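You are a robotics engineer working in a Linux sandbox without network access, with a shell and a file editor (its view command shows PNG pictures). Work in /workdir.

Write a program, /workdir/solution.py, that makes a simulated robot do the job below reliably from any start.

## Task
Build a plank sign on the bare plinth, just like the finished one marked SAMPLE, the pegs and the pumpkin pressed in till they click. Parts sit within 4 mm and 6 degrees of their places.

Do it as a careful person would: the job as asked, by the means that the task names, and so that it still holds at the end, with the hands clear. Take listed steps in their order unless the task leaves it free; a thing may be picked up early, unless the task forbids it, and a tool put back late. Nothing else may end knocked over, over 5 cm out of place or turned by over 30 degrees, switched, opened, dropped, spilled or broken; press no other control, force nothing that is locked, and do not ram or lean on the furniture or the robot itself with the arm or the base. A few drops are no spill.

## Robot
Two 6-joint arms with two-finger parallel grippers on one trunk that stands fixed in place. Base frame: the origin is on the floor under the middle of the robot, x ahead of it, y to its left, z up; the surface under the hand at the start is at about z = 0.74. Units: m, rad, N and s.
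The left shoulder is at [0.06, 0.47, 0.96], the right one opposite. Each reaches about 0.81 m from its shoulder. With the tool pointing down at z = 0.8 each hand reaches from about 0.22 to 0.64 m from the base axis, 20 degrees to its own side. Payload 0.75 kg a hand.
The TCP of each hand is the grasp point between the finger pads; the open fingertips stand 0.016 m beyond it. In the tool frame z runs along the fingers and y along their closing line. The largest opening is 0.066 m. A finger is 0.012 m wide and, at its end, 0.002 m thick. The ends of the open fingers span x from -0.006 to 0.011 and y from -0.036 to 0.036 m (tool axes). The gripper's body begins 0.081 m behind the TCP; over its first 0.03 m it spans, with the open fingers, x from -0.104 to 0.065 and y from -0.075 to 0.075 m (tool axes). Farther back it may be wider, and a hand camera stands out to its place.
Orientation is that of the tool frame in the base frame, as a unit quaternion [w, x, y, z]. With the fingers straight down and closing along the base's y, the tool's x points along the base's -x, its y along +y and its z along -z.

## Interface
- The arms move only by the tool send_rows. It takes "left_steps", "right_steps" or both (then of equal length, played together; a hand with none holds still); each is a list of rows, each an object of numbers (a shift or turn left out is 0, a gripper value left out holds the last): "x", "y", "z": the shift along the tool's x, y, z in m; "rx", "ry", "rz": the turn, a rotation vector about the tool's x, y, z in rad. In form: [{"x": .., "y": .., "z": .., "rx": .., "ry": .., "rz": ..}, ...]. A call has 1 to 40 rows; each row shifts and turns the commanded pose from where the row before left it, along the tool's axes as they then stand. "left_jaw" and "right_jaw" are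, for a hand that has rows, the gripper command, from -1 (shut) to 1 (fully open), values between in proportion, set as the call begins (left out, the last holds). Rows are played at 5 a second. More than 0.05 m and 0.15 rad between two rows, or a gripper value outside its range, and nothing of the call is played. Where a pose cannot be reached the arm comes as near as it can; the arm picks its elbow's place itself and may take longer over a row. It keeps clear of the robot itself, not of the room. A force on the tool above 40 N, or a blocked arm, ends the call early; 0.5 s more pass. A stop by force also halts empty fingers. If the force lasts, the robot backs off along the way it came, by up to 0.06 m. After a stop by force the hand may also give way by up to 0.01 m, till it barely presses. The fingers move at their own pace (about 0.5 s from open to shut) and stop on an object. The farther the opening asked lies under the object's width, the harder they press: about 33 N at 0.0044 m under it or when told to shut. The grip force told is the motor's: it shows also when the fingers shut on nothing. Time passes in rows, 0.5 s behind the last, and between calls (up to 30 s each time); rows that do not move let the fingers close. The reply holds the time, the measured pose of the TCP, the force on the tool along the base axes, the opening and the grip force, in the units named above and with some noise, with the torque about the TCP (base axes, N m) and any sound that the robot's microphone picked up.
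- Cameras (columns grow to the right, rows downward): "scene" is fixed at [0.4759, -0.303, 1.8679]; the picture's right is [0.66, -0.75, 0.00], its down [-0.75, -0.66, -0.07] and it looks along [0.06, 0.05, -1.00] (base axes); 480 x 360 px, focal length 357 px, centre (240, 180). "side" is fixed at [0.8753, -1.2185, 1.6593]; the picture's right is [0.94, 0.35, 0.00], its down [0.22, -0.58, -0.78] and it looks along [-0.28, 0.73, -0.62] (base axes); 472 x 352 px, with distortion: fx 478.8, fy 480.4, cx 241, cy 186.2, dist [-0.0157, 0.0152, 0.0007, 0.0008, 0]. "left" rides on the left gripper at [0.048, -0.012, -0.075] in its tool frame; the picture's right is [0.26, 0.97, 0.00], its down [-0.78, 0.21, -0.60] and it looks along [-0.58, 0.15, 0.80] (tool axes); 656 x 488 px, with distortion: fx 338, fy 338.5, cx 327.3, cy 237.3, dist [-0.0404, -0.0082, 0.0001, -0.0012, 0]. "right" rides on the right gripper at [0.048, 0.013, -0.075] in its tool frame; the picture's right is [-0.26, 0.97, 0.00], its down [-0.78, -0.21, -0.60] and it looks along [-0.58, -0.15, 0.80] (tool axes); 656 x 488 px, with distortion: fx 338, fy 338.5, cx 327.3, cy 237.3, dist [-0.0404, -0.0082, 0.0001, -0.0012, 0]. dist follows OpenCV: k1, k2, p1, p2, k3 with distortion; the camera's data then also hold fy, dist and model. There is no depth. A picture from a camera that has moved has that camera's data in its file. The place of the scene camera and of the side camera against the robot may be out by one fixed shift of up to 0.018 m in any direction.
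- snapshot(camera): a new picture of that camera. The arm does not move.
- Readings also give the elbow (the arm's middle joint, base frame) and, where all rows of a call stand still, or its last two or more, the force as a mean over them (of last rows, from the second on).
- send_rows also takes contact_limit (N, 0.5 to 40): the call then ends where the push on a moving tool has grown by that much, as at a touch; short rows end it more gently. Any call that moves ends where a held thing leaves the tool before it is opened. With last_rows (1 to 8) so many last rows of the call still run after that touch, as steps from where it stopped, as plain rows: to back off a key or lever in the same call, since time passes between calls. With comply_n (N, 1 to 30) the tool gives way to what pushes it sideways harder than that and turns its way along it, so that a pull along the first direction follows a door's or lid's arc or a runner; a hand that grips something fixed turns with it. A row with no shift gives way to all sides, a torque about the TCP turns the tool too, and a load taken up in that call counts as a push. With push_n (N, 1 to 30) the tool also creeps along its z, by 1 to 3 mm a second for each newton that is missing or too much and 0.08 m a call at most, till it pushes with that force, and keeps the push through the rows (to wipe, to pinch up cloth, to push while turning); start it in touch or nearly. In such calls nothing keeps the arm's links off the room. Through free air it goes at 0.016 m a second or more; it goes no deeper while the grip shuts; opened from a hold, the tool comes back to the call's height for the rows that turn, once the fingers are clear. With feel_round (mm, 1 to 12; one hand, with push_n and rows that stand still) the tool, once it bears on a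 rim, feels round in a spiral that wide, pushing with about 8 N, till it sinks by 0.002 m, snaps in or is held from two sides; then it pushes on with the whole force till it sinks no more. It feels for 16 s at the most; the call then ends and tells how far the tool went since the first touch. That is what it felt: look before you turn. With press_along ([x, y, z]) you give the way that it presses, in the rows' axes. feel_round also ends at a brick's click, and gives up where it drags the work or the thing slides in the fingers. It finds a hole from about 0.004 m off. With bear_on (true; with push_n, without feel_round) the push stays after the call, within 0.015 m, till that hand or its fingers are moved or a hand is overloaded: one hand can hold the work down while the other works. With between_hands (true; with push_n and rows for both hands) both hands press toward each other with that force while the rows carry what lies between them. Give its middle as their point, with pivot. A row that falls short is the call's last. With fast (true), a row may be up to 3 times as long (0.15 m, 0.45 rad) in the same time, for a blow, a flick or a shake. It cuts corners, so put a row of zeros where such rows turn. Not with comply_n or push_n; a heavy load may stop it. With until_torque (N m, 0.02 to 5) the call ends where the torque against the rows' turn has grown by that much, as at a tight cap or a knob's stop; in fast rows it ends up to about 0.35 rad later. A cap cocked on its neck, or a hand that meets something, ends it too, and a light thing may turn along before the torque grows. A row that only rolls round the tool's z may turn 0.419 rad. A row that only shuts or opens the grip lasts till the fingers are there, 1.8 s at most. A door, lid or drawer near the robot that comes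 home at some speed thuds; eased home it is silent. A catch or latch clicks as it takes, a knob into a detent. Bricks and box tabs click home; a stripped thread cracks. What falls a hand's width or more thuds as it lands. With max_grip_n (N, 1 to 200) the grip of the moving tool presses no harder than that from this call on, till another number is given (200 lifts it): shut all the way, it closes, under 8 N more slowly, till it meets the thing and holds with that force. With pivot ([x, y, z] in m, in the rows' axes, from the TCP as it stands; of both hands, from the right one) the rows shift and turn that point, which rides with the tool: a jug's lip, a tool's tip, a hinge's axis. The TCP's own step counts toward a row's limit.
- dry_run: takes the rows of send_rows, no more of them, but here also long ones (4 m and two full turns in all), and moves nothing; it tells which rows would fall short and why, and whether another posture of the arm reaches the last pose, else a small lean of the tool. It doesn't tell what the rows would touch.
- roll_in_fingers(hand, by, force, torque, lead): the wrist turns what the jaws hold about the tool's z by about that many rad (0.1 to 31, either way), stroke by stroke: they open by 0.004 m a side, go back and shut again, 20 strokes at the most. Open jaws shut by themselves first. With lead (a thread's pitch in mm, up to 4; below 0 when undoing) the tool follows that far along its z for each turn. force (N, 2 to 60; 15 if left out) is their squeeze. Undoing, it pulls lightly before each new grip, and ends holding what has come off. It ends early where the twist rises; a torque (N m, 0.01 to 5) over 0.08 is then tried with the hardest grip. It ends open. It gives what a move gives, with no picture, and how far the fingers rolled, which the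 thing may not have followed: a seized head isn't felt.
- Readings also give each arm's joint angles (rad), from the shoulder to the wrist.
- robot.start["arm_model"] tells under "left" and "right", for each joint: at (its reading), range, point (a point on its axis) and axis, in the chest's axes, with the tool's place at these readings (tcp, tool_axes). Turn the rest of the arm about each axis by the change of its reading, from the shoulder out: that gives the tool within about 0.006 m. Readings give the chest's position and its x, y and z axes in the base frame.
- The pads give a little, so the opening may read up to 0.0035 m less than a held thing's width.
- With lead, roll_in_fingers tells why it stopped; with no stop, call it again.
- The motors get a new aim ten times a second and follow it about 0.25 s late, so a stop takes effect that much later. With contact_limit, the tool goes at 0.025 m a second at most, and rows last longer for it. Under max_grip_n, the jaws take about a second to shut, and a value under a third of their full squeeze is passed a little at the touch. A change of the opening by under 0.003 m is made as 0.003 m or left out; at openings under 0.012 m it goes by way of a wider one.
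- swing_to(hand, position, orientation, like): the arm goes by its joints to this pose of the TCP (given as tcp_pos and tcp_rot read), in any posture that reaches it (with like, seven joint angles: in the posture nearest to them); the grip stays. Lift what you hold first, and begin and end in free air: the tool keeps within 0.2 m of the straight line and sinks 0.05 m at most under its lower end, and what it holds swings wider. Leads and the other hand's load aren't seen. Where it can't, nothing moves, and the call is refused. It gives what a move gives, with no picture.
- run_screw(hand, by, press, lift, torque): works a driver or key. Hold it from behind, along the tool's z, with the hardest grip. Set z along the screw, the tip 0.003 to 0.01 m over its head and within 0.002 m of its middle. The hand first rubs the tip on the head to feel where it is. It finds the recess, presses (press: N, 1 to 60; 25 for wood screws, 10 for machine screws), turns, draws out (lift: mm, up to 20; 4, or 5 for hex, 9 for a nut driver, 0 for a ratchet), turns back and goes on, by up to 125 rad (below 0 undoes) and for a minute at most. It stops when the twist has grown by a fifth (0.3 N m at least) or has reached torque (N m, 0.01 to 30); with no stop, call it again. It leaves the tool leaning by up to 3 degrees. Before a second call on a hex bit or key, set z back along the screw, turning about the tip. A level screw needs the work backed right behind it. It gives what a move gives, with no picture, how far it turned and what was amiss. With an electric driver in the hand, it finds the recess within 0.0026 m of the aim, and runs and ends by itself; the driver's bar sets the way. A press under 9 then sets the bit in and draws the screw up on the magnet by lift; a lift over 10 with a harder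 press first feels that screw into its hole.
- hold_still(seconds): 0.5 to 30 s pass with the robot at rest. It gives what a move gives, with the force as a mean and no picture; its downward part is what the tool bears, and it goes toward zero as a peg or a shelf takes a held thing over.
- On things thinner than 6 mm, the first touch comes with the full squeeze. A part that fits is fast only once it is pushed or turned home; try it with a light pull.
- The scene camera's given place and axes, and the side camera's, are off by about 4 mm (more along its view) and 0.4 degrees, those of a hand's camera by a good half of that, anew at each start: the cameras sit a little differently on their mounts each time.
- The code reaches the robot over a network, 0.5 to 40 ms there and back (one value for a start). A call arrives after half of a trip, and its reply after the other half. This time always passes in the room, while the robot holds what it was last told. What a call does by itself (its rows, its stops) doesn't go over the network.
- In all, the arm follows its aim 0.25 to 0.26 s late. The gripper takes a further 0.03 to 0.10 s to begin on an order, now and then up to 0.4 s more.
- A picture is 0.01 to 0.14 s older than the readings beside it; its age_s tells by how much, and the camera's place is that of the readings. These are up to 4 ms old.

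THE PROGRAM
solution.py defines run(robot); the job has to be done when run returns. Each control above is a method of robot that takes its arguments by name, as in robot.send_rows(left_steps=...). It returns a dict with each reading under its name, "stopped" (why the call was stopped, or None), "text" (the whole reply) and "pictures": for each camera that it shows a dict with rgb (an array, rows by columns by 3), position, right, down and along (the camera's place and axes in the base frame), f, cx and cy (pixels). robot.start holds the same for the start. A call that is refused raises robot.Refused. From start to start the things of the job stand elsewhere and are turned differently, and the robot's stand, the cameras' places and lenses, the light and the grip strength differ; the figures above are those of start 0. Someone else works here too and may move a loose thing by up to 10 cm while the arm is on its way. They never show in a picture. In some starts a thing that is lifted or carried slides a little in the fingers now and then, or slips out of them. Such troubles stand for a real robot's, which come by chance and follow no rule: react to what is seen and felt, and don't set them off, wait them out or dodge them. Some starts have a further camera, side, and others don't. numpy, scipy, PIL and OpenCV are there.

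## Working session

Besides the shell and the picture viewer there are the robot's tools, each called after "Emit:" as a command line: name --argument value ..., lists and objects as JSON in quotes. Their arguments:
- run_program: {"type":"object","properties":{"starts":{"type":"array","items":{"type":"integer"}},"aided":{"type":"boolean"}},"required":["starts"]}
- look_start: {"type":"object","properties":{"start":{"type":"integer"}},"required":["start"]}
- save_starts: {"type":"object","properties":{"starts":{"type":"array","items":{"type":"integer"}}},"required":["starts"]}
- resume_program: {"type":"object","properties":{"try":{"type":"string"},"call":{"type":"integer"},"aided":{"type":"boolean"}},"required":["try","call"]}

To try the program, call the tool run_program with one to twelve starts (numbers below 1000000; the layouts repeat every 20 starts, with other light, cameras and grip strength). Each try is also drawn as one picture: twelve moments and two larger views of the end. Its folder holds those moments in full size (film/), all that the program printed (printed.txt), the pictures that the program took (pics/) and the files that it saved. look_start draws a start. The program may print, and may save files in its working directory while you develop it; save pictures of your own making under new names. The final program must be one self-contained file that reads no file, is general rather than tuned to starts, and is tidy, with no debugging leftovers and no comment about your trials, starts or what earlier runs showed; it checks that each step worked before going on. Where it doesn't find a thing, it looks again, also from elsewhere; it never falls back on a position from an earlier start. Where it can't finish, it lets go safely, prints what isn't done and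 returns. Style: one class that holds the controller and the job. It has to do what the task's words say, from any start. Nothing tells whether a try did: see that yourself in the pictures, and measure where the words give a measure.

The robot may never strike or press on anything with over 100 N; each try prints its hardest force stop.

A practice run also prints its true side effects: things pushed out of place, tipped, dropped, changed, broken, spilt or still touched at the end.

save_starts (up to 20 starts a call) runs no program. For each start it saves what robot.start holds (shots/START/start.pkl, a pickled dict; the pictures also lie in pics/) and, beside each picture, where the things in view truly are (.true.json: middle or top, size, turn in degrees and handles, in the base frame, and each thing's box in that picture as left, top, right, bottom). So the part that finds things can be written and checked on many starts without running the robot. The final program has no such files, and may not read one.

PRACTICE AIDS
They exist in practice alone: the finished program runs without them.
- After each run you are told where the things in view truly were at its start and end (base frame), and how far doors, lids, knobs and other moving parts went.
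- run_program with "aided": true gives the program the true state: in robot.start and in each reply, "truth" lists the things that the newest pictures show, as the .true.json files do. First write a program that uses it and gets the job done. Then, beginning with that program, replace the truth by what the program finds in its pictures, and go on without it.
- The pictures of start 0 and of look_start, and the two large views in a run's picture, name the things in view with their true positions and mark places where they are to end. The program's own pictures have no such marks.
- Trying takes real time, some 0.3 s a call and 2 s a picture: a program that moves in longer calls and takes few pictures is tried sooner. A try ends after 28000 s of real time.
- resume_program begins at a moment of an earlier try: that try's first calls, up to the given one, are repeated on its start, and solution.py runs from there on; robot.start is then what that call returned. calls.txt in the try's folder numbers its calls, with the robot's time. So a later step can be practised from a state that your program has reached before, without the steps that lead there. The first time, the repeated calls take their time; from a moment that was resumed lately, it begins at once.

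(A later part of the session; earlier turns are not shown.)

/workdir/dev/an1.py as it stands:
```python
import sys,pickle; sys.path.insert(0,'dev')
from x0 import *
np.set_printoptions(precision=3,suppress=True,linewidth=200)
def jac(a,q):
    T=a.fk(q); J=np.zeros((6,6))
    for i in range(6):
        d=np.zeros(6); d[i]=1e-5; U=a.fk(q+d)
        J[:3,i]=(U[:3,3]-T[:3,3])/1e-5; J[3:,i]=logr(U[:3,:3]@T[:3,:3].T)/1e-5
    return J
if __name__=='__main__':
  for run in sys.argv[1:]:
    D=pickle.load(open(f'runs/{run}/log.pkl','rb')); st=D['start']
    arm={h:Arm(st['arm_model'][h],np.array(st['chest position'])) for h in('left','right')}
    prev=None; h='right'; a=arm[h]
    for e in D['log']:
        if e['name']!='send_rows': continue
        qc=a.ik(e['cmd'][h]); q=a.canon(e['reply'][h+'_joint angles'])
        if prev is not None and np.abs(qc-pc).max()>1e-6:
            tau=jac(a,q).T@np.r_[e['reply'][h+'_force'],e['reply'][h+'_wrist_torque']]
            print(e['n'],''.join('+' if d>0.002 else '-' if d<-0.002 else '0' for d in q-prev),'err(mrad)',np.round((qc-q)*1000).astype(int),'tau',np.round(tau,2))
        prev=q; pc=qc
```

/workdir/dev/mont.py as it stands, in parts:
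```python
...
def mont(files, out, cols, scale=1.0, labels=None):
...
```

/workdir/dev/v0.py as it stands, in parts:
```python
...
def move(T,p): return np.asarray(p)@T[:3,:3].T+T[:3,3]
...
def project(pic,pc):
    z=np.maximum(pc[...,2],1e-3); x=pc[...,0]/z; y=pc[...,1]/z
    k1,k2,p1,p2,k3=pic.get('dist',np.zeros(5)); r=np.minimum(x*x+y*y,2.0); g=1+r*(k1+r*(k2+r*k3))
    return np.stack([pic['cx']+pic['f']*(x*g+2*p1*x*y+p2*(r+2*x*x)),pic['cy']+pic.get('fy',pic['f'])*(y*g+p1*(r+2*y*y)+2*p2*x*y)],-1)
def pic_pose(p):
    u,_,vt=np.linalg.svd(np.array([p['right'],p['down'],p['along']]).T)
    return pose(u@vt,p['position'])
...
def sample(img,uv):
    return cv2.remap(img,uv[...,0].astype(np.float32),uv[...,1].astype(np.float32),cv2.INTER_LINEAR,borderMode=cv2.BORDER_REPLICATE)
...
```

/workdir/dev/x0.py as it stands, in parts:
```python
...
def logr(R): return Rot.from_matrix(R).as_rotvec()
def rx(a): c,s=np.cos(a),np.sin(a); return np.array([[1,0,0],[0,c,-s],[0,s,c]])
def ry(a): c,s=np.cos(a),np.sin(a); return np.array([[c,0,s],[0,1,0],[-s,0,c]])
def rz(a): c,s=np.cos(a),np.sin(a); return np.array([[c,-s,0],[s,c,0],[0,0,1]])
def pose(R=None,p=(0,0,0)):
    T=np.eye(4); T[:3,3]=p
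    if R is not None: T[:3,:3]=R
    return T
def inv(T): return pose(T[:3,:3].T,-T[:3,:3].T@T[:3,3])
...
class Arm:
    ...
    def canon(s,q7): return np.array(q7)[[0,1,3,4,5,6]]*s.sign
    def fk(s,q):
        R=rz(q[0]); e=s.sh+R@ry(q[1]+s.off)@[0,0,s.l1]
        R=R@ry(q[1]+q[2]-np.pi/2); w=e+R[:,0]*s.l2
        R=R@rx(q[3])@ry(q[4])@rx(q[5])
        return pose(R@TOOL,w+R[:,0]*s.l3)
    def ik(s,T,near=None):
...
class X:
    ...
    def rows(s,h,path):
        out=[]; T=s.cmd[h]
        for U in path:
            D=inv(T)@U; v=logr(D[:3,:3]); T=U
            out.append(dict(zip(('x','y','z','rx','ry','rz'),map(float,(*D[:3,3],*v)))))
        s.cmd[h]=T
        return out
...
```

Emit:
run_program --starts '[20,21,22,23,24,25,26,27,28,29]' --aided true

```text
start 20: the program ran to its end; ended at 4 s after 2 calls; force stops 0; side effects: none; picture: runs/008_start20/film.png
truly, at the start (base frame, m): bare sign plinth middle [0.633, -0.251, 0.753], turned 167.0 degrees; grooved post middle [0.547, -0.42, 0.856], turned 178.0 degrees; grooved post middle [0.544, -0.51, 0.856], turned -92.0 degrees; green plank middle [0.445, 0.119, 0.764], turned -116.0 degrees; orange plank middle [0.538, 0.073, 0.764], turned -116.0 degrees; white plank middle [0.352, 0.165, 0.764], turned -116.0 degrees; red plank middle [0.492, 0.096, 0.764], turned -116.0 degrees; yellow plank middle [0.398, 0.142, 0.764], turned -116.0 degrees; sign cap rail middle [0.423, -0.215, 0.748], turned 103.0 degrees; cream pumpkin peg middle [0.335, -0.114, 0.754], turned 62.0 degrees; cream pumpkin peg middle [0.445, -0.678, 0.754], turned -60.0 degrees; orange wooden pumpkin middle [0.371, -0.27, 0.758], turned -170.0 degrees; plank rack middle [0.445, 0.119, 0.746],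 turned -116.0 degrees; post and peg rack middle [0.496, -0.464, 0.758], turned -92.0 degrees
truly, at the end (base frame, m): bare sign plinth middle [0.633, -0.251, 0.753], turned 167.0 degrees; grooved post middle [0.547, -0.42, 0.856], turned 178.0 degrees; grooved post middle [0.544, -0.51, 0.856], turned -92.0 degrees; green plank middle [0.445, 0.119, 0.764], turned -116.0 degrees; orange plank middle [0.538, 0.073, 0.764], turned -116.0 degrees; white plank middle [0.352, 0.165, 0.764], turned -116.0 degrees; red plank middle [0.492, 0.096, 0.764], turned -116.0 degrees; yellow plank middle [0.398, 0.142, 0.764], turned -116.0 degrees; sign cap rail middle [0.423, -0.215, 0.748], turned 103.0 degrees; cream pumpkin peg middle [0.335, -0.114, 0.754], turned 62.0 degrees; cream pumpkin peg middle [0.445, -0.678, 0.754], turned -60.0 degrees; orange wooden pumpkin middle [0.371, -0.27, 0.758], turned -170.0 degrees

start 21: the program ran to its end; ended at 4 s after 2 calls; force stops 0; side effects: none; picture: runs/008_start21/film.png
truly, at the start (base frame, m): bare sign plinth middle [0.584, -0.041, 0.753], turned -1.0 degrees; grooved post middle [0.421, -0.238, 0.856], turned -172.0 degrees; grooved post middle [0.434, -0.327, 0.856], turned -82.0 degrees; green plank middle [0.475, 0.261, 0.764], turned -88.0 degrees; orange plank middle [0.579, 0.265, 0.764], turned -88.0 degrees; white plank middle [0.371, 0.256, 0.764], turned -88.0 degrees; red plank middle [0.527, 0.263, 0.764], turned -88.0 degrees; yellow plank middle [0.423, 0.259, 0.764], turned -88.0 degrees; sign cap rail middle [0.364, 0.004, 0.748], turned -72.0 degrees; cream pumpkin peg middle [0.539, -0.467, 0.754], turned -149.0 degrees; cream pumpkin peg middle [0.305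, -0.369, 0.774], turned 99.0 degrees; orange wooden pumpkin middle [0.271, -0.313, 0.762], turned -38.0 degrees; plank rack middle [0.475, 0.261, 0.746], turned -88.0 degrees; post and peg rack middle [0.378, -0.289, 0.758], turned -82.0 degrees
truly, at the end (base frame, m): bare sign plinth middle [0.584, -0.041, 0.753], turned -1.0 degrees; grooved post middle [0.421, -0.238, 0.856], turned -172.0 degrees; grooved post middle [0.434, -0.327, 0.856], turned -82.0 degrees; green plank middle [0.475, 0.261, 0.764], turned -88.0 degrees; orange plank middle [0.579, 0.265, 0.764], turned -88.0 degrees; white plank middle [0.371, 0.256, 0.764], turned -88.0 degrees; red plank middle [0.527, 0.263, 0.764], turned -88.0 degrees; yellow plank middle [0.423, 0.259, 0.764], turned -88.0 degrees; sign cap rail middle [0.364, 0.004, 0.748], turned -72.0 degrees; cream pumpkin peg middle [0.539, -0.467, 0.754], turned -149.0 degrees; cream pumpkin peg middle [0.305, -0.369, 0.774], turned 99.0 degrees; orange wooden pumpkin middle [0.271, -0.313, 0.762], turned -38.0 degrees

start 22: the program crashed; ended at 0 s after 1 calls; force stops 0; side effects: none; picture: runs/008_start22/film.png
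truly, at the start (base frame, m): bare sign plinth middle [0.637, 0.091, 0.753], turned -5.0 degrees; grooved post middle [0.606, -0.154, 0.856], turned 157.0 degrees; grooved post middle [0.572, -0.237, 0.856], turned -113.0 degrees; green plank middle [0.506, 0.375, 0.764], turned -77.0 degrees; orange plank middle [0.607, 0.398, 0.764], turned -77.0 degrees; white plank middle [0.404, 0.353, 0.764], turned -77.0 degrees; red plank middle [0.557, 0.387, 0.764], turned -77.0 degrees; yellow plank middle [0.455, 0.364, 0.764], turned -77.0 degrees; sign cap rail middle [0.32, 0.077, 0.748], turned 27.0 degrees; cream pumpkin peg middle [0.363, -0.111, 0.754], turned -135.0 degrees; cream pumpkin peg middle [0.31, -0.261, 0.754], turned 20.0 degrees; orange wooden pumpkin middle [0.256, 0.051, 0.778], turned 159.0 degrees; post and peg rack middle [0.543, -0.176, 0.758], turned -113.0 degrees; plank rack middle [0.506, 0.375, 0.746], turned -77.0 degrees
truly, at the end (base frame, m): bare sign plinth middle [0.637, 0.091, 0.753], turned -5.0 degrees; grooved post middle [0.606, -0.154, 0.856], turned 157.0 degrees; grooved post middle [0.572, -0.237, 0.856], turned -113.0 degrees; green plank middle [0.506, 0.375, 0.764], turned -77.0 degrees; orange plank middle [0.607, 0.398, 0.764], turned -77.0 degrees; white plank middle [0.404, 0.353, 0.764], turned -77.0 degrees; red plank middle [0.557, 0.387, 0.764], turned -77.0 degrees; yellow plank middle [0.455, 0.364, 0.764], turned -77.0 degrees; sign cap rail middle [0.32, 0.077, 0.748], turned 27.0 degrees; cream pumpkin peg middle [0.363, -0.111, 0.754], turned -135.0 degrees; cream pumpkin peg middle [0.31, -0.261, 0.754], turned 20.0 degrees; orange wooden pumpkin middle [0.256, 0.051, 0.778], turned 159.0 degrees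; post and peg rack middle [0.543, -0.176, 0.758], turned -113.0 degrees; plank rack middle [0.506, 0.375, 0.746], turned -77.0 degrees
Traceback (most recent call last):
  File "solution.py", line 99, in run
    x.call('send_rows',**paths)
    ~~~~~~^^^^^^^^^^^^^^^^^^^^^
  File "solution.py", line 53, in call
    r=getattr(s.r,name)(**k); s.n+=1
Refused: row 1 steps farther than a row can; nothing moved

start 23: the program crashed; ended at 0 s after 1 calls; force stops 0; side effects: none; picture: runs/008_start23/film.png
truly, at the start (base frame, m): bare sign plinth middle [0.693, -0.223, 0.753], turned -130.0 degrees; grooved post middle [0.435, -0.421, 0.856], turned -157.0 degrees; grooved post middle [0.47, -0.504, 0.856], turned -67.0 degrees; green plank middle [0.503, 0.124, 0.764], turned -85.0 degrees; orange plank middle [0.606, 0.133, 0.764], turned -85.0 degrees; white plank middle [0.399, 0.115, 0.764], turned -85.0 degrees; red plank middle [0.554, 0.128, 0.764], turned -85.0 degrees; yellow plank middle [0.451, 0.12, 0.764], turned -85.0 degrees; sign cap rail middle [0.498, -0.184, 0.748], turned -95.0 degrees; cream pumpkin peg middle [0.366, -0.045, 0.754], turned 124.0 degrees; cream pumpkin peg middle [0.588, -0.448, 0.754], turned -8.0 degrees; orange wooden pumpkin middle [0.416, -0.266, 0.762], turned -62.0 degrees; plank rack middle [0.503, 0.124, 0.746], turned -85.0 degrees
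truly, at the end (base frame, m): bare sign plinth middle [0.693, -0.223, 0.753], turned -130.0 degrees; grooved post middle [0.435, -0.421, 0.856], turned -157.0 degrees; grooved post middle [0.47, -0.504, 0.856], turned -67.0 degrees; green plank middle [0.503, 0.124, 0.764], turned -85.0 degrees; orange plank middle [0.606, 0.133, 0.764], turned -85.0 degrees; white plank middle [0.399, 0.115, 0.764], turned -85.0 degrees; red plank middle [0.554, 0.128, 0.764], turned -85.0 degrees; yellow plank middle [0.451, 0.12, 0.764], turned -85.0 degrees; sign cap rail middle [0.498, -0.184, 0.748], turned -95.0 degrees; cream pumpkin peg middle [0.366, -0.045, 0.754], turned 124.0 degrees; cream pumpkin peg middle [0.588, -0.448, 0.754], turned -8.0 degrees; orange wooden pumpkin middle [0.416, -0.266, 0.762], turned -62.0 degrees; plank rack middle [0.503, 0.124, 0.746], turned -85.0 degrees
Traceback (most recent call last):
  File "solution.py", line 99, in run
    x.call('send_rows',**paths)
    ~~~~~~^^^^^^^^^^^^^^^^^^^^^
  File "solution.py", line 53, in call
    r=getattr(s.r,name)(**k); s.n+=1
Refused: row 1 steps farther than a row can; nothing moved

start 24: the program ran to its end; ended at 4 s after 2 calls; force stops 0; side effects: none; picture: runs/008_start24/film.png
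truly, at the start (base frame, m): bare sign plinth middle [0.567, -0.079, 0.753], turned -76.0 degrees; grooved post middle [0.516, -0.357, 0.856], turned -179.0 degrees; grooved post middle [0.518, -0.447, 0.856], turned -89.0 degrees; green plank middle [0.527, 0.235, 0.764], turned -76.0 degrees; orange plank middle [0.628, 0.26, 0.764], turned -76.0 degrees; white plank middle [0.426, 0.21, 0.764], turned -76.0 degrees; red plank middle [0.577, 0.248, 0.764], turned -76.0 degrees; yellow plank middle [0.476, 0.223, 0.764], turned -76.0 degrees; sign cap rail middle [0.339, -0.125, 0.748], turned 132.0 degrees; cream pumpkin peg middle [0.31, -0.349, 0.754], turned 20.0 degrees; cream pumpkin peg middle [0.55, -0.294, 0.754], turned 113.0 degrees; orange wooden pumpkin middle [0.501, -0.547, 0.762], turned 4.0 degrees; plank rack middle [0.527, 0.235, 0.746], turned -76.0 degrees; post and peg rack middle [0.467, -0.403, 0.758], turned -89.0 degrees
truly, at the end (base frame, m): bare sign plinth middle [0.567, -0.079, 0.753], turned -76.0 degrees; grooved post middle [0.516, -0.357, 0.856], turned -179.0 degrees; grooved post middle [0.518, -0.447, 0.856], turned -89.0 degrees; green plank middle [0.527, 0.235, 0.764], turned -76.0 degrees; orange plank middle [0.628, 0.26, 0.764], turned -76.0 degrees; white plank middle [0.426, 0.21, 0.764], turned -76.0 degrees; red plank middle [0.577, 0.248, 0.764], turned -76.0 degrees; yellow plank middle [0.476, 0.223, 0.764], turned -76.0 degrees; sign cap rail middle [0.339, -0.125, 0.748], turned 132.0 degrees; cream pumpkin peg middle [0.31, -0.349, 0.754], turned 20.0 degrees; cream pumpkin peg middle [0.55, -0.294, 0.754], turned 113.0 degrees; orange wooden pumpkin middle [0.501, -0.547, 0.762], turned 4.0 degrees

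start 25: the program crashed; ended at 0 s after 1 calls; force stops 0; side effects: none; picture: runs/008_start25/film.png
truly, at the start (base frame, m): bare sign plinth middle [0.414, 0.009, 0.753], turned 178.0 degrees; grooved post middle [0.519, -0.326, 0.856], turned 169.0 degrees; grooved post middle [0.502, -0.414, 0.856], turned -101.0 degrees; green plank middle [0.497, 0.218, 0.764], turned -89.0 degrees; orange plank middle [0.601, 0.22, 0.764], turned -89.0 degrees; white plank middle [0.393, 0.215, 0.764], turned -89.0 degrees; red plank middle [0.549, 0.219, 0.764], turned -89.0 degrees; yellow plank middle [0.445, 0.217, 0.764], turned -89.0 degrees; sign cap rail middle [0.625, -0.156, 0.748], turned -88.0 degrees; cream pumpkin peg middle [0.402, -0.139, 0.754], turned 124.0 degrees; cream pumpkin peg middle [0.392, -0.279, 0.775], turned -63.0 degrees; orange wooden pumpkin middle [0.559, -0.111, 0.762], turned -80.0 degrees; plank rack middle [0.497, 0.218, 0.746], turned -89.0 degrees; post and peg rack middle [0.461, -0.361, 0.758], turned -101.0 degrees
truly, at the end (base frame, m): bare sign plinth middle [0.414, 0.009, 0.753], turned 178.0 degrees; grooved post middle [0.519, -0.326, 0.856], turned 169.0 degrees; grooved post middle [0.502, -0.414, 0.856], turned -101.0 degrees; green plank middle [0.497, 0.218, 0.764], turned -89.0 degrees; orange plank middle [0.601, 0.22, 0.764], turned -89.0 degrees; white plank middle [0.393, 0.215, 0.764], turned -89.0 degrees; red plank middle [0.549, 0.219, 0.764], turned -89.0 degrees; yellow plank middle [0.445, 0.217, 0.764], turned -89.0 degrees; sign cap rail middle [0.625, -0.156, 0.748], turned -88.0 degrees; cream pumpkin peg middle [0.402, -0.139, 0.754], turned 124.0 degrees; cream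 pumpkin peg middle [0.392, -0.279, 0.775], turned -63.0 degrees; orange wooden pumpkin middle [0.559, -0.111, 0.762], turned -80.0 degrees; plank rack middle [0.497, 0.218, 0.746], turned -89.0 degrees; post and peg rack middle [0.461, -0.361, 0.758], turned -101.0 degrees
Traceback (most recent call last):
  File "solution.py", line 99, in run
    x.call('send_rows',**paths)
    ~~~~~~^^^^^^^^^^^^^^^^^^^^^
  File "solution.py", line 53, in call
    r=getattr(s.r,name)(**k); s.n+=1
Refused: row 1 steps farther than a row can; nothing moved

start 26: the program ran to its end; ended at 4 s after 2 calls; force stops 0; side effects: none; picture: runs/008_start26/film.png
truly, at the start (base frame, m): bare sign plinth middle [0.58, -0.11, 0.753], turned 60.0 degrees; grooved post middle [0.485, -0.361, 0.856], turned -179.0 degrees; grooved post middle [0.487, -0.451, 0.856], turned -89.0 degrees; green plank middle [0.502, 0.213, 0.764], turned -86.0 degrees; orange plank middle [0.606, 0.219, 0.764], turned -86.0 degrees; white plank middle [0.398, 0.206, 0.764], turned -86.0 degrees; red plank middle [0.554, 0.216, 0.764], turned -86.0 degrees; yellow plank middle [0.45, 0.209, 0.764], turned -86.0 degrees; sign cap rail middle [0.32, -0.057, 0.748], turned -123.0 degrees; cream pumpkin peg middle [0.327, -0.254, 0.754], turned 148.0 degrees; cream pumpkin peg middle [0.653, -0.416, 0.754], turned -168.0 degrees; orange wooden pumpkin middle [0.329, -0.537, 0.762], turned -127.0 degrees; post and peg rack middle [0.436, -0.407, 0.758], turned -89.0 degrees; plank rack middle [0.502, 0.213, 0.746], turned -86.0 degrees
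truly, at the end (base frame, m): bare sign plinth middle [0.58, -0.11, 0.753], turned 60.0 degrees; grooved post middle [0.485, -0.361, 0.856], turned -179.0 degrees; grooved post middle [0.487, -0.451, 0.856], turned -89.0 degrees; green plank middle [0.502, 0.213, 0.764], turned -86.0 degrees; orange plank middle [0.606, 0.219, 0.764], turned -86.0 degrees; white plank middle [0.398, 0.206, 0.764], turned -86.0 degrees; red plank middle [0.554, 0.216, 0.764], turned -86.0 degrees; yellow plank middle [0.45, 0.209, 0.764], turned -86.0 degrees; sign cap rail middle [0.32, -0.057, 0.748], turned -123.0 degrees; cream pumpkin peg middle [0.327, -0.254, 0.754], turned 148.0 degrees; cream pumpkin peg middle [0.653, -0.416, 0.754], turned -168.0 degrees; orange wooden pumpkin middle [0.329, -0.537, 0.762], turned -127.0 degrees

start 27: the program ran to its end; ended at 4 s after 2 calls; force stops 0; side effects: none; picture: runs/008_start27/film.png
truly, at the start (base frame, m): bare sign plinth middle [0.465, 0.094, 0.753], turned 0.0 degrees; grooved post middle [0.397, -0.252, 0.856], turned -158.0 degrees; grooved post middle [0.431, -0.336, 0.856], turned -68.0 degrees; green plank middle [0.456, 0.31, 0.764], turned -77.0 degrees; orange plank middle [0.558, 0.333, 0.764], turned -77.0 degrees; white plank middle [0.355, 0.288, 0.764], turned -77.0 degrees; red plank middle [0.507, 0.322, 0.764], turned -77.0 degrees; yellow plank middle [0.406, 0.299, 0.764], turned -77.0 degrees; sign cap rail middle [0.3, -0.066, 0.748], turned 140.0 degrees; cream pumpkin peg middle [0.59, -0.124, 0.754], turned 167.0 degrees; cream pumpkin peg middle [0.487, -0.09, 0.754], turned 167.0 degrees; orange wooden pumpkin middle [0.68, -0.07, 0.762], turned -65.0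 degrees; plank rack middle [0.456, 0.31, 0.746], turned -77.0 degrees; post and peg rack middle [0.368, -0.313, 0.758], turned -68.0 degrees
truly, at the end (base frame, m): bare sign plinth middle [0.465, 0.094, 0.753], turned 0.0 degrees; grooved post middle [0.397, -0.252, 0.856], turned -158.0 degrees; grooved post middle [0.431, -0.336, 0.856], turned -68.0 degrees; green plank middle [0.456, 0.31, 0.764], turned -77.0 degrees; orange plank middle [0.558, 0.333, 0.764], turned -77.0 degrees; white plank middle [0.355, 0.288, 0.764], turned -77.0 degrees; red plank middle [0.507, 0.322, 0.764], turned -77.0 degrees; yellow plank middle [0.406, 0.299, 0.764], turned -77.0 degrees; sign cap rail middle [0.3, -0.066, 0.748], turned 140.0 degrees; cream pumpkin peg middle [0.59, -0.124, 0.754], turned 167.0 degrees; cream pumpkin peg middle [0.487, -0.09, 0.754], turned 167.0 degrees; orange wooden pumpkin middle [0.68, -0.07, 0.762], turned -65.0 degrees

start 28: the program ran to its end; ended at 4 s after 2 calls; force stops 0; side effects: none; picture: runs/008_start28/film.png
truly, at the start (base frame, m): bare sign plinth middle [0.581, -0.012, 0.753], turned -67.0 degrees; grooved post middle [0.535, -0.305, 0.856], turned 180.0 degrees; grooved post middle [0.535, -0.395, 0.856], turned -90.0 degrees; green plank middle [0.477, 0.277, 0.764], turned -96.0 degrees; orange plank middle [0.581, 0.267, 0.764], turned -96.0 degrees; white plank middle [0.374, 0.287, 0.764], turned -96.0 degrees; red plank middle [0.529, 0.272, 0.764], turned -96.0 degrees; yellow plank middle [0.425, 0.282, 0.764], turned -96.0 degrees; sign cap rail middle [0.31, -0.058, 0.748], turned 72.0 degrees; cream pumpkin peg middle [0.717, -0.224, 0.754], turned 39.0 degrees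; cream pumpkin peg middle [0.514, -0.508, 0.754], turned -39.0 degrees; orange wooden pumpkin middle [0.321, -0.212, 0.762], turned 179.0 degrees; plank rack middle [0.477, 0.277, 0.746], turned -96.0 degrees
truly, at the end (base frame, m): bare sign plinth middle [0.581, -0.012, 0.753], turned -67.0 degrees; grooved post middle [0.535, -0.305, 0.856], turned 180.0 degrees; grooved post middle [0.535, -0.395, 0.856], turned -90.0 degrees; green plank middle [0.477, 0.277, 0.764], turned -96.0 degrees; orange plank middle [0.581, 0.267, 0.764], turned -96.0 degrees; white plank middle [0.374, 0.287, 0.764], turned -96.0 degrees; red plank middle [0.529, 0.272, 0.764], turned -96.0 degrees; yellow plank middle [0.425, 0.282, 0.764], turned -96.0 degrees; sign cap rail middle [0.31, -0.058, 0.748], turned 72.0 degrees; cream pumpkin peg middle [0.717, -0.224, 0.754], turned 39.0 degrees; cream pumpkin peg middle [0.514, -0.508, 0.754], turned -39.0 degrees; orange wooden pumpkin middle [0.321, -0.212, 0.762], turned 179.0 degrees

start 29: the program crashed; ended at 0 s after 1 calls; force stops 0; side effects: none; picture: runs/008_start29/film.png
truly, at the start (base frame, m): bare sign plinth middle [0.627, -0.101, 0.753], turned 91.0 degrees; grooved post middle [0.617, -0.313, 0.856], turned 178.0 degrees; grooved post middle [0.614, -0.403, 0.856], turned -92.0 degrees; green plank middle [0.539, 0.232, 0.764], turned -76.0 degrees; orange plank middle [0.64, 0.258, 0.764], turned -76.0 degrees; white plank middle [0.439, 0.207, 0.764], turned -76.0 degrees; red plank middle [0.59, 0.245, 0.764], turned -76.0 degrees; yellow plank middle [0.489, 0.22, 0.764], turned -76.0 degrees; sign cap rail middle [0.295, -0.19, 0.748], turned 74.0 degrees; cream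 pumpkin peg middle [0.389, -0.153, 0.754], turned -166.0 degrees; cream pumpkin peg middle [0.5, -0.458, 0.774], turned -56.0 degrees; orange wooden pumpkin middle [0.5, -0.207, 0.762], turned 48.0 degrees; plank rack middle [0.539, 0.232, 0.746], turned -76.0 degrees
truly, at the end (base frame, m): bare sign plinth middle [0.627, -0.101, 0.753], turned 91.0 degrees; grooved post middle [0.617, -0.313, 0.856], turned 178.0 degrees; grooved post middle [0.614, -0.403, 0.856], turned -92.0 degrees; green plank middle [0.539, 0.232, 0.764], turned -76.0 degrees; orange plank middle [0.64, 0.258, 0.764], turned -76.0 degrees; white plank middle [0.439, 0.207, 0.764], turned -76.0 degrees; red plank middle [0.59, 0.245, 0.764], turned -76.0 degrees; yellow plank middle [0.489, 0.22, 0.764], turned -76.0 degrees; sign cap rail middle [0.295, -0.19, 0.748], turned 74.0 degrees; cream pumpkin peg middle [0.389, -0.153, 0.754], turned -166.0 degrees; cream pumpkin peg middle [0.5, -0.458, 0.774], turned -56.0 degrees; orange wooden pumpkin middle [0.5, -0.207, 0.762], turned 48.0 degrees; plank rack middle [0.539, 0.232, 0.746], turned -76.0 degrees
Traceback (most recent call last):
  File "solution.py", line 99, in run
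    x.call('send_rows',**paths)
    ~~~~~~^^^^^^^^^^^^^^^^^^^^^
  File "solution.py", line 53, in call
    r=getattr(s.r,name)(**k); s.n+=1
Refused: row 1 steps farther than a row can; nothing moved
```

```bash
cd /workdir; cat dev/mont.py; python - <<'EOF'
import sys; sys.path.insert(0,'dev')
from mont import mont
import glob,json
fs=[glob.glob(f'runs/008_start{s}/pics/002_scene.png')[0] for s in(20,21,24,26,27,28)]
mont(fs,'dev/a.png',3,1.0)
for s in range(20):
    j=json.load(open(f'shots/{s}/pics/000_scene.json')); print(s,[round(v,2) for v in j['position']],[round(v,2) for v in j['along']],round(j['f']),j.get('dist'),j.get('width'),j.get('height')) if s<8 else None
print(j.keys())
EOF
```

```text
import sys, cv2, numpy as np, os
def mont(files, out, cols, scale=1.0, labels=None):
    ims=[cv2.imread(f) if isinstance(f,str) else f for f in files]
    h=max(i.shape[0] for i in ims); w=max(i.shape[1] for i in ims)
    rows=(len(ims)+cols-1)//cols
    M=np.zeros((rows*h,cols*w,3),np.uint8)
    for k,i in enumerate(ims):
        r,c=divmod(k,cols); M[r*h:r*h+i.shape[0],c*w:c*w+i.shape[1]]=i
        cv2.putText(M,str(labels[k] if labels else k),(c*w+3,r*h+16),cv2.FONT_HERSHEY_SIMPLEX,0.55,(0,255,255),2)
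    if scale!=1: M=cv2.resize(M,None,fx=scale,fy=scale,interpolation=cv2.INTER_AREA if scale<1 else cv2.INTER_CUBIC)
    cv2.imwrite(out,M)
0 [0.48, -0.3, 1.87] [0.06, 0.05, -1.0] 357 None None None
1 [0.31, 0.28, 1.82] [0.24, -0.22, -0.95] 353 None None None
2 [0.18, -0.02, 1.77] [0.26, 0.09, -0.96] 356 None None None
3 [0.21, -0.41, 2.08] [0.21, 0.24, -0.95] 494 None None None
4 [0.33, -0.34, 1.88] [0.12, 0.25, -0.96] 331 None None None
5 [0.66, -0.36, 1.71] [-0.21, 0.34, -0.92] 369 None None None
6 [0.39, -0.16, 1.86] [0.1, 0.06, -0.99] 355 None None None
7 [0.53, -0.19, 1.75] [0.0, 0.21, -0.98] 334 None None None
dict_keys(['position', 'right', 'down', 'along', 'f', 'cx', 'cy', 'age_s'])
```

View /workdir/dev/a.png

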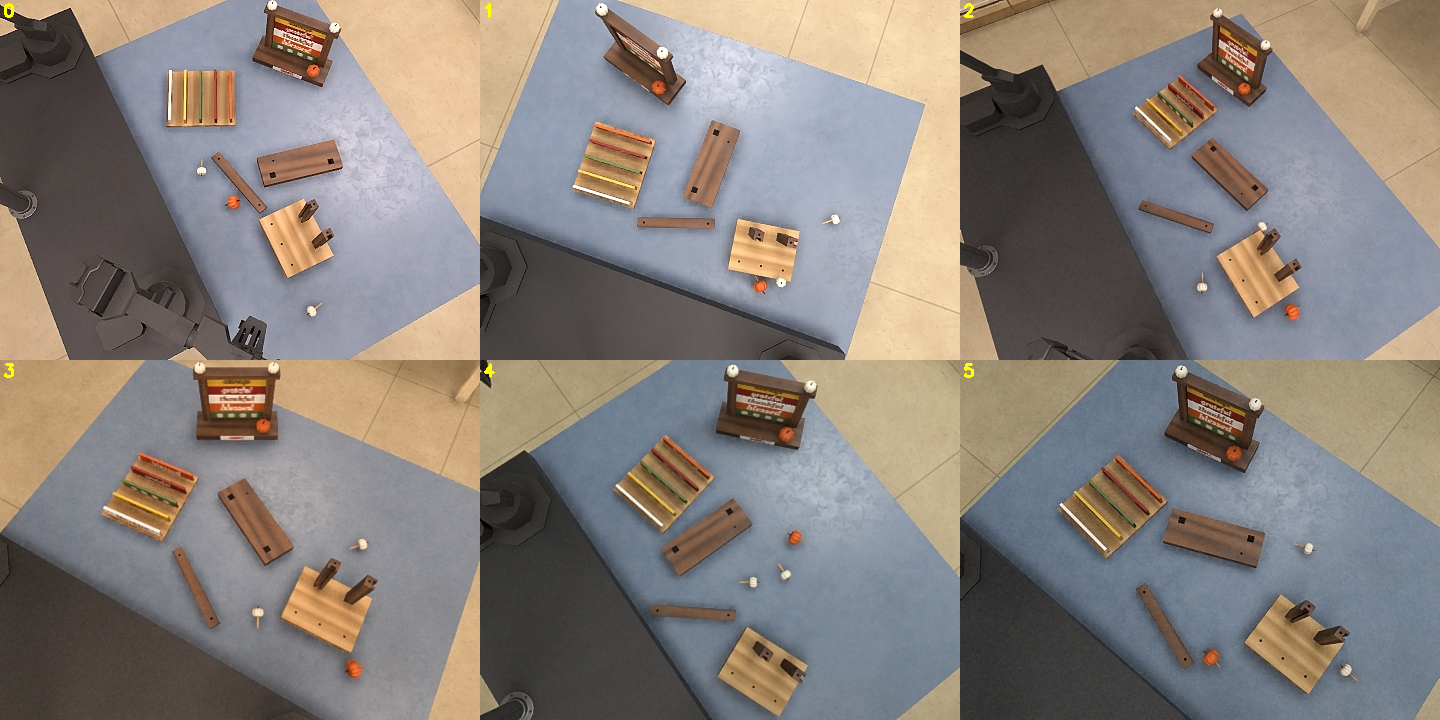

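```bash
cd /workdir; cat > dev/plat.py <<'EOF'
import sys; sys.path.insert(0,'dev')
from v0 import *
import json,glob
from mont import mont
def load(f):
    p=json.load(open(f[:-4]+'.json')); p['rgb']=cv2.imread(f)[...,::-1].copy(); return p
fs=[f'runs/008_start{s}/pics/002_scene.png' for s in(20,21,24,26,27,28)]+[f'shots/{s}/pics/000_scene.png' for s in range(20)]+sorted(glob.glob('shots/*/pics/000_side.png'))
for f in fs:
    p=load(f); C=pic_pose(p); out=[]
    for y in(-.3,0,.3):
        x=np.arange(.0,.3,.001); P=np.c_[x,x*0+y,x*0+.74]
        c=sample(p['rgb'].astype(np.float32),project(p,move(inv(C),P))[None])[0]
        b=(c[:,2]-c[:,0])/(c.sum(1)+20); k=np.flatnonzero(b>.5*np.percentile(b,95))
        out.append(x[k[0]] if len(k) and b.max()>.08 else np.nan)
    print(f[-26:],np.round(C[:3,3],2),np.round(out,3))
EOF
python dev/plat.py | awk 'NR<=6 || NR%3==0'; ls runs/005_start0/pics | grep png | tr '\n' ' '
```

```text
start20/pics/002_scene.png [ 0.25 -0.58  2.15] [nan nan nan]
start21/pics/002_scene.png [ 0.45 -0.11  1.9 ] [nan nan nan]
start24/pics/002_scene.png [ 0.25 -0.47  1.83] [  nan 0.188   nan]
start26/pics/002_scene.png [ 0.15 -0.3   1.79] [nan nan nan]
start27/pics/002_scene.png [ 0.37 -0.09  1.9 ] [  nan 0.164 0.164]
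start28/pics/002_scene.png [ 0.29 -0.2   1.9 ] [0.116 0.167 0.17 ]
shots/2/pics/000_scene.png [ 0.18 -0.02  1.77] [nan nan nan]
shots/5/pics/000_scene.png [ 0.66 -0.36  1.71] [nan nan nan]
shots/8/pics/000_scene.png [ 0.35 -0.27  1.82] [0.161 0.164 0.163]
hots/11/pics/000_scene.png [ 0.31 -0.31  1.76] [nan nan nan]
hots/14/pics/000_scene.png [0.64 0.02 1.83] [0.146   nan 0.145]
hots/17/pics/000_scene.png [ 0.22 -0.41  2.15] [nan nan nan]
shots/0/pics/000_side.png [ 0.88 -1.22  1.66] [nan nan nan]
shots/11/pics/000_side.png [-0.06 -1.01  1.51] [nan nan nan]
shots/14/pics/000_side.png [0.31 0.73 1.43] [nan nan nan]
shots/17/pics/000_side.png [ 0.21 -0.86  1.38] [0.182 0.183 0.182]
shots/2/pics/000_side.png [ 0.75 -0.58  1.42] [0.139 0.137 0.137]
shots/5/pics/000_side.png [-0.12  0.22  1.42] [nan nan nan]
shots/8/pics/000_side.png [ 0.26 -0.84  1.4 ] [nan nan nan]
000_left.png 000_right.png 000_scene.png 000_side.png 005_right.png 007_right.png 014_right.png 019_right.png 022_right.png 024_right.png 026_right.png 029_right.png 031_left.png 033_left.png 036_right.png 037_left.png 040_right.png 041_left.png 045_right.png 051_scene.png 052_side.png 
```

```bash
cd /workdir; python - <<'EOF'
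import sys; sys.path.insert(0,'dev')
from mont import mont
fs=[f'runs/005_start0/pics/{n}.png' for n in('031_left','033_left','037_left','036_right','045_right','052_side')]
mont(fs,'dev/a.png',3,.85)
EOF
```

```text
(no output)
```

View /workdir/dev/a.png

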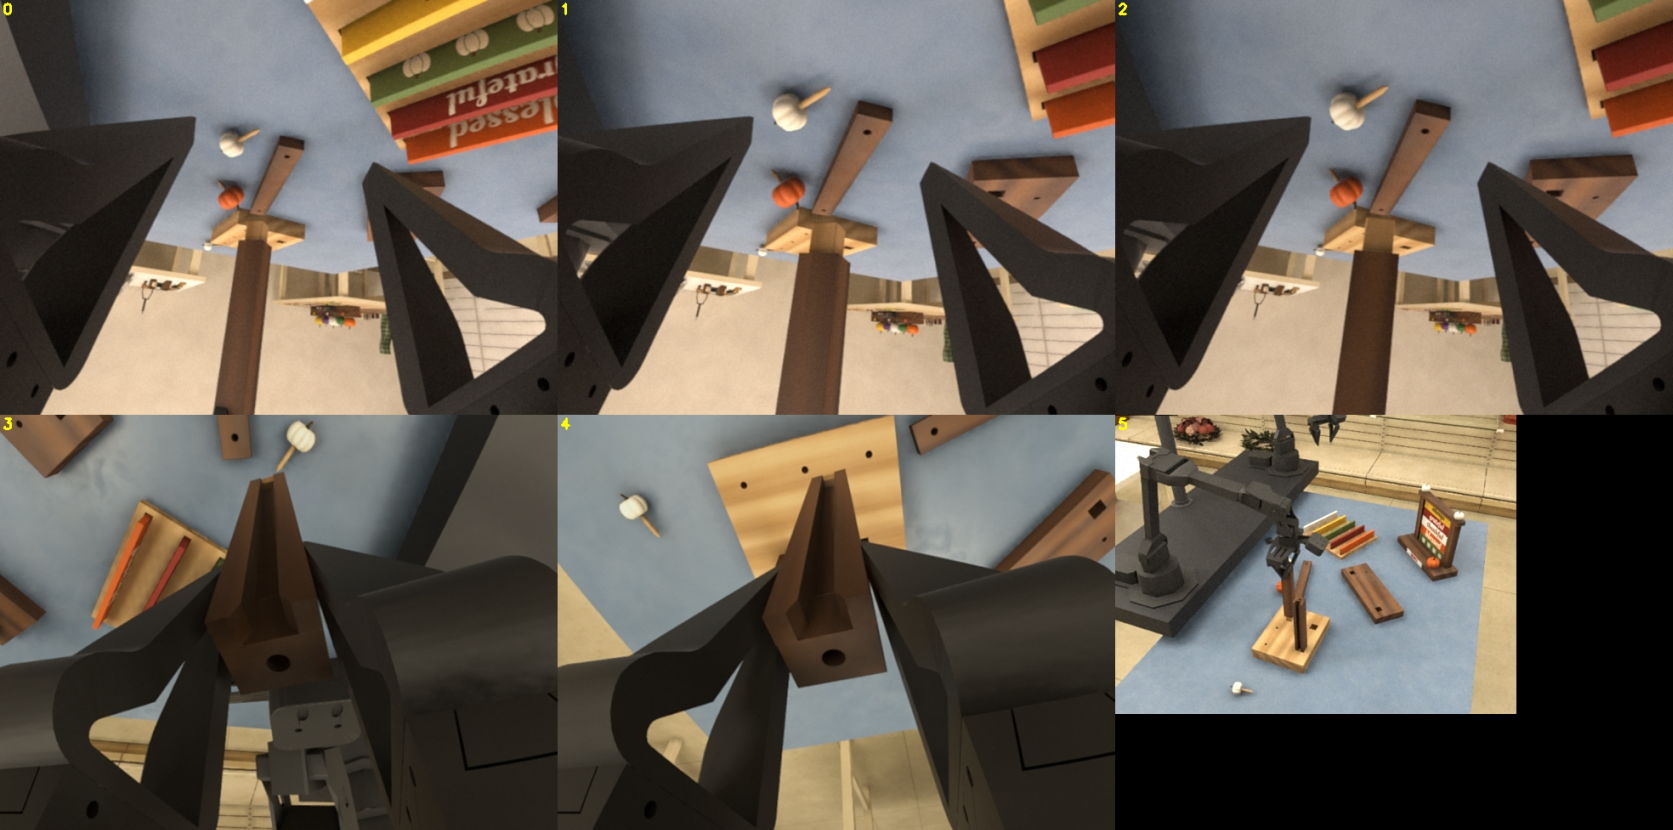

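```bash
cd /workdir; python - <<'EOF'
import cv2,numpy as np
out=[]
for n,(x,y) in(('033_left',(315,278)),('037_left',(312,277)),('041_left',(312,277))):
    im=cv2.imread(f'runs/005_start0/pics/{n}.png')[y-45:y+45,x-45:x+45]
    out.append(cv2.resize(im,None,fx=5,fy=5,interpolation=cv2.INTER_CUBIC))
cv2.imwrite('dev/a.png',np.hstack(out))
EOF
```

```text
(no output)
```

View /workdir/dev/a.png

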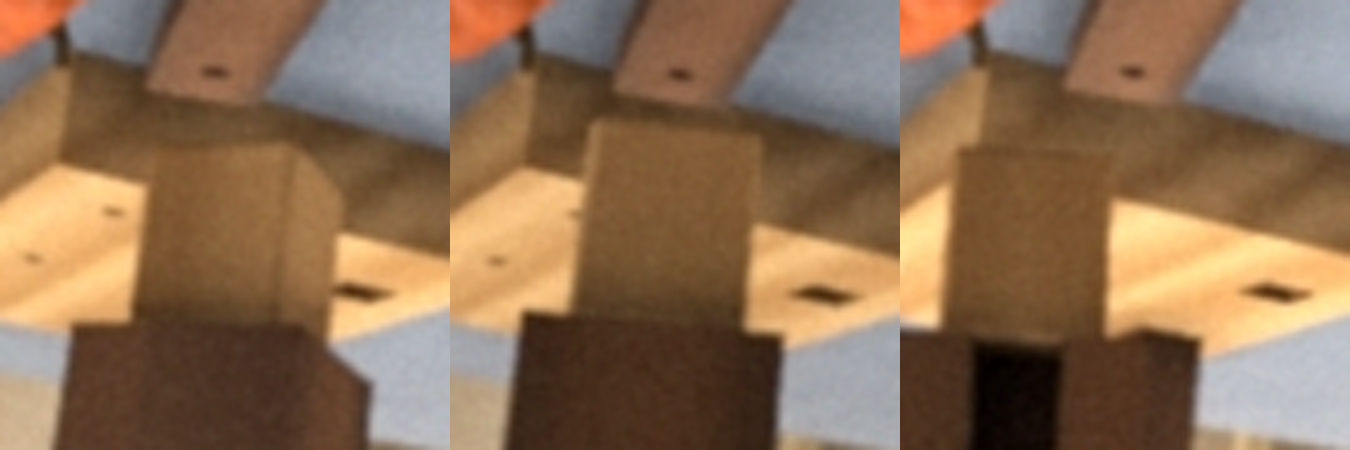

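```bash
cd /workdir
cat > dev/lag.py <<'EOF'
import sys; sys.path.insert(0,'dev')
from v0 import *
np.set_printoptions(precision=2,suppress=True,linewidth=200)
def rd(r,h):
    w,x,y,z=r[h+'_tcp_rot']; return pose(Rot.from_quat([x,y,z,w]).as_matrix(),r[h+'_tcp_pos'])
def grav(a,q):
    R=rz(q[0]); e=R@ry(q[1]+a.off)@[0,0,a.l1]; R2=R@ry(q[1]+q[2]-np.pi/2); w=e+R2[:,0]*.3
    T=a.fk(q); c=w+T[:3,2]*.09-T[:3,0]*.01; R3=R2@rx(q[3])
    ms=[(.9,e*.65),(.9,e+R2[:,0]*.19),(.75,c)]
    tq=lambda ax,p,m:sum(np.cross(x-p,[0,0,-9.81*k])@ax for k,x in m)
    return np.array([0,tq(R[:,1],0*e,ms),tq(R[:,1],e,ms[1:]),tq(R2[:,0],w,ms[2:]),tq(R3[:,1],w,ms[2:]),tq(T[:3,2],w,ms[2:])])
for run in('004_start0','006_start7','006_start8'):
    D=pickle.load(open(f'runs/{run}/log.pkl','rb')); st=D['start']
    for h in('left','right'):
        a=Arm(st['arm_model'][h],np.array([0,0,.96])); prev=a.canon(st[h+'_joint angles']); rows=[]; fx=[]
        for e in D['log']:
            q=a.canon(e['reply'][h+'_joint angles']); dq=q-prev; prev=q
            if abs(dq).max()<.02: continue
            c=a.ik(e['cmd'][h]); E=inv(a.fk(q))@rd(e['reply'],h); fx.append(np.r_[E[:3,3],logr(E[:3,:3])])
            if c is not None: rows.append((c-q,dq,grav(a,q)))
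        if len(rows)<12: continue
        print(run,h,len(rows),'sh',a.sh*1e3,'l3',round(a.l3,4),'fix',np.mean(fx,0)*1e3,np.std(fx,0)*1e3)
        L,Q,G=map(np.array,zip(*rows))
        for j in range(6):
            k=(abs(Q[:,j])>.03)&(abs(L[:,j])<.08); s=np.sign(Q[k,j]); g=G[k,j]
            A=np.c_[s*0+1,g,s,s*abs(g)]; x=np.linalg.solve(A.T@A+np.diag([0,.3,0,.1]),A.T@L[k,j]*1e3)
            print('   j',j,'n',k.sum(),'c,g,s,s|g|',x,'res %.1f'%np.std(L[k,j]*1e3-A@x),'g range',g.min().round(2),g.max().round(2))
EOF
python dev/lag.py; cat dev/an2.py | head -30
```

```text
004_start0 right 17 sh [  60. -470.  960.] l3 0.1997 fix [ 0.22 -0.08 -0.09  0.17 -0.95  0.79] [0.3  0.37 0.31 1.06 1.35 1.08]
   j 0 n 15 c,g,s,s|g| [-0.27  0.    2.    0.  ] res 4.1 g range 0.0 0.0
   j 1 n 14 c,g,s,s|g| [-15.12  -0.12 -18.65   4.82] res 5.1 g range 5.67 9.15
   j 2 n 15 c,g,s,s|g| [14.83 -3.26 12.39 -1.6 ] res 7.1 g range 2.63 4.11
   j 3 n 8 c,g,s,s|g| [-8.37 -6.65  4.4  18.4 ] res 8.3 g range -0.27 0.15
   j 4 n 14 c,g,s,s|g| [-2.73  2.2   4.53  0.7 ] res 4.9 g range -0.01 0.41
   j 5 n 16 c,g,s,s|g| [ 1.84 -0.1   4.74  0.3 ] res 8.9 g range -0.0 0.0
006_start7 left 49 sh [ 60. 470. 960.] l3 0.1997 fix [ 0.17  0.03 -0.23  0.01 -0.86 -0.88] [0.37 0.34 0.36 1.07 1.41 1.07]
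   j 0 n 47 c,g,s,s|g| [-1.03  0.    1.18  0.  ] res 6.3 g range 0.0 0.0
   j 1 n 38 c,g,s,s|g| [ 8.87 -2.99 10.88  0.99] res 5.3 g range 1.6 9.42
   j 2 n 48 c,g,s,s|g| [-26.66   7.39   4.11   0.25] res 8.2 g range 3.19 4.37
   j 3 n 45 c,g,s,s|g| [ -1.04  11.11   3.1  -10.19] res 6.7 g range -0.29 0.25
   j 4 n 48 c,g,s,s|g| [-2.5  -4.87  2.94 -3.55] res 5.5 g range -0.04 0.55
   j 5 n 49 c,g,s,s|g| [-0.96  1.04  3.67  1.6 ] res 7.3 g range -0.02 0.02
006_start7 right 52 sh [  60. -470.  960.] l3 0.1997 fix [ 0.06 -0.08 -0.06 -0.1  -0.9   1.05] [0.34 0.37 0.29 1.04 1.14 0.94]
   j 0 n 48 c,g,s,s|g| [ 6.28  0.   -0.62  0.  ] res 7.1 g range 0.0 0.0
   j 1 n 40 c,g,s,s|g| [ 5.29 -0.87 14.41  0.12] res 8.8 g range 2.2 8.07
   j 2 n 48 c,g,s,s|g| [ 60.28 -17.27 -14.63   5.71] res 5.4 g range 3.73 4.08
   j 3 n 41 c,g,s,s|g| [ -8.81  -3.93   3.73 -12.87] res 6.0 g range -0.32 0.15
   j 4 n 43 c,g,s,s|g| [ 5.12  9.25  3.76 -9.38] res 4.0 g range -0.08 0.19
   j 5 n 52 c,g,s,s|g| [7.92 1.27 1.69 0.92] res 8.3 g range -0.0 0.03
006_start8 left 49 sh [ 60. 470. 960.] l3 0.1997 fix [ 0.19 -0.06 -0.18  0.03 -0.91 -0.91] [0.35 0.36 0.29 0.87 1.28 1.18]
   j 0 n 46 c,g,s,s|g| [0.41 0.   1.09 0.  ] res 5.4 g range 0.0 0.0
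   j 1 n 36 c,g,s,s|g| [10.42 -2.99 17.82 -0.09] res 4.1 g range 2.47 9.71
   j 2 n 48 c,g,s,s|g| [-23.38   7.09  55.81 -13.61] res 7.6 g range 3.29 4.37
   j 3 n 43 c,g,s,s|g| [-1.89 13.46  1.64  5.88] res 10.4 g range -0.24 0.26
   j 4 n 48 c,g,s,s|g| [ -4.34   1.3    5.53 -12.34] res 5.5 g range -0.06 0.55
   j 5 n 48 c,g,s,s|g| [-0.5   1.08  0.84  3.09] res 8.3 g range -0.01 0.02
006_start8 right 52 sh [  60. -470.  960.] l3 0.1998 fix [ 0.18 -0.03 -0.13  0.33 -0.73  0.44] [0.34 0.41 0.29 1.15 1.06 0.98]
   j 0 n 48 c,g,s,s|g| [4.72 0.   1.49 0.  ] res 5.0 g range 0.0 0.0
   j 1 n 38 c,g,s,s|g| [ 2.48 -1.36 13.63  0.41] res 5.8 g range 1.65 8.15
   j 2 n 49 c,g,s,s|g| [25.34 -6.86 12.55 -2.03] res 5.2 g range 3.76 4.13
   j 3 n 43 c,g,s,s|g| [-7.87  9.61  1.91  1.33] res 7.4 g range -0.32 0.18
   j 4 n 47 c,g,s,s|g| [1.28 5.33 2.58 7.89] res 4.4 g range -0.1 0.27
   j 5 n 52 c,g,s,s|g| [ 6.59  1.35  2.84 -3.68] res 5.6 g range -0.01 0.02
import sys,pickle; sys.path.insert(0,'dev')
from x0 import *
from an1 import jac
np.set_printoptions(precision=1,suppress=True,linewidth=200)
D=pickle.load(open('runs/007_start4/log.pkl','rb')); st=D['start']
def fused(a,r,h):
    q=a.canon(r[h+'_joint angles']); w,x,y,z=r[h+'_tcp_rot']; T=pose(Rot.from_quat([x,y,z,w]).as_matrix(),r[h+'_tcp_pos'])
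    F=a.fk(q); e=np.r_[T[:3,3]-F[:3,3],logr(T[:3,:3]@F[:3,:3].T)]; W=1/np.array([1e-4]*3+[8e-4]*3)**2; J=jac(a,q)
    return q+np.linalg.solve(J.T@(J*W[:,None])+np.eye(6)/8e-4**2,J.T@(W*e))
for h,rng in(('right',(0,32)),('left',(30,46))):
    a=Arm(st['arm_model'][h],np.array([0,0,.96])); pq=None
    for e in D['log'][rng[0]:rng[1]]:
        q=fused(a,e['reply'],h); qc=a.ik(e['cmd'][h])
        if pq is not None: print(h[0],e['n'],'dcmd %5.0f'%((qc-pc)[1]*1e3),'dq',(q-pq)*1e3,'lag',(qc-q)*1e3)
        pq=q; pc=qc
```

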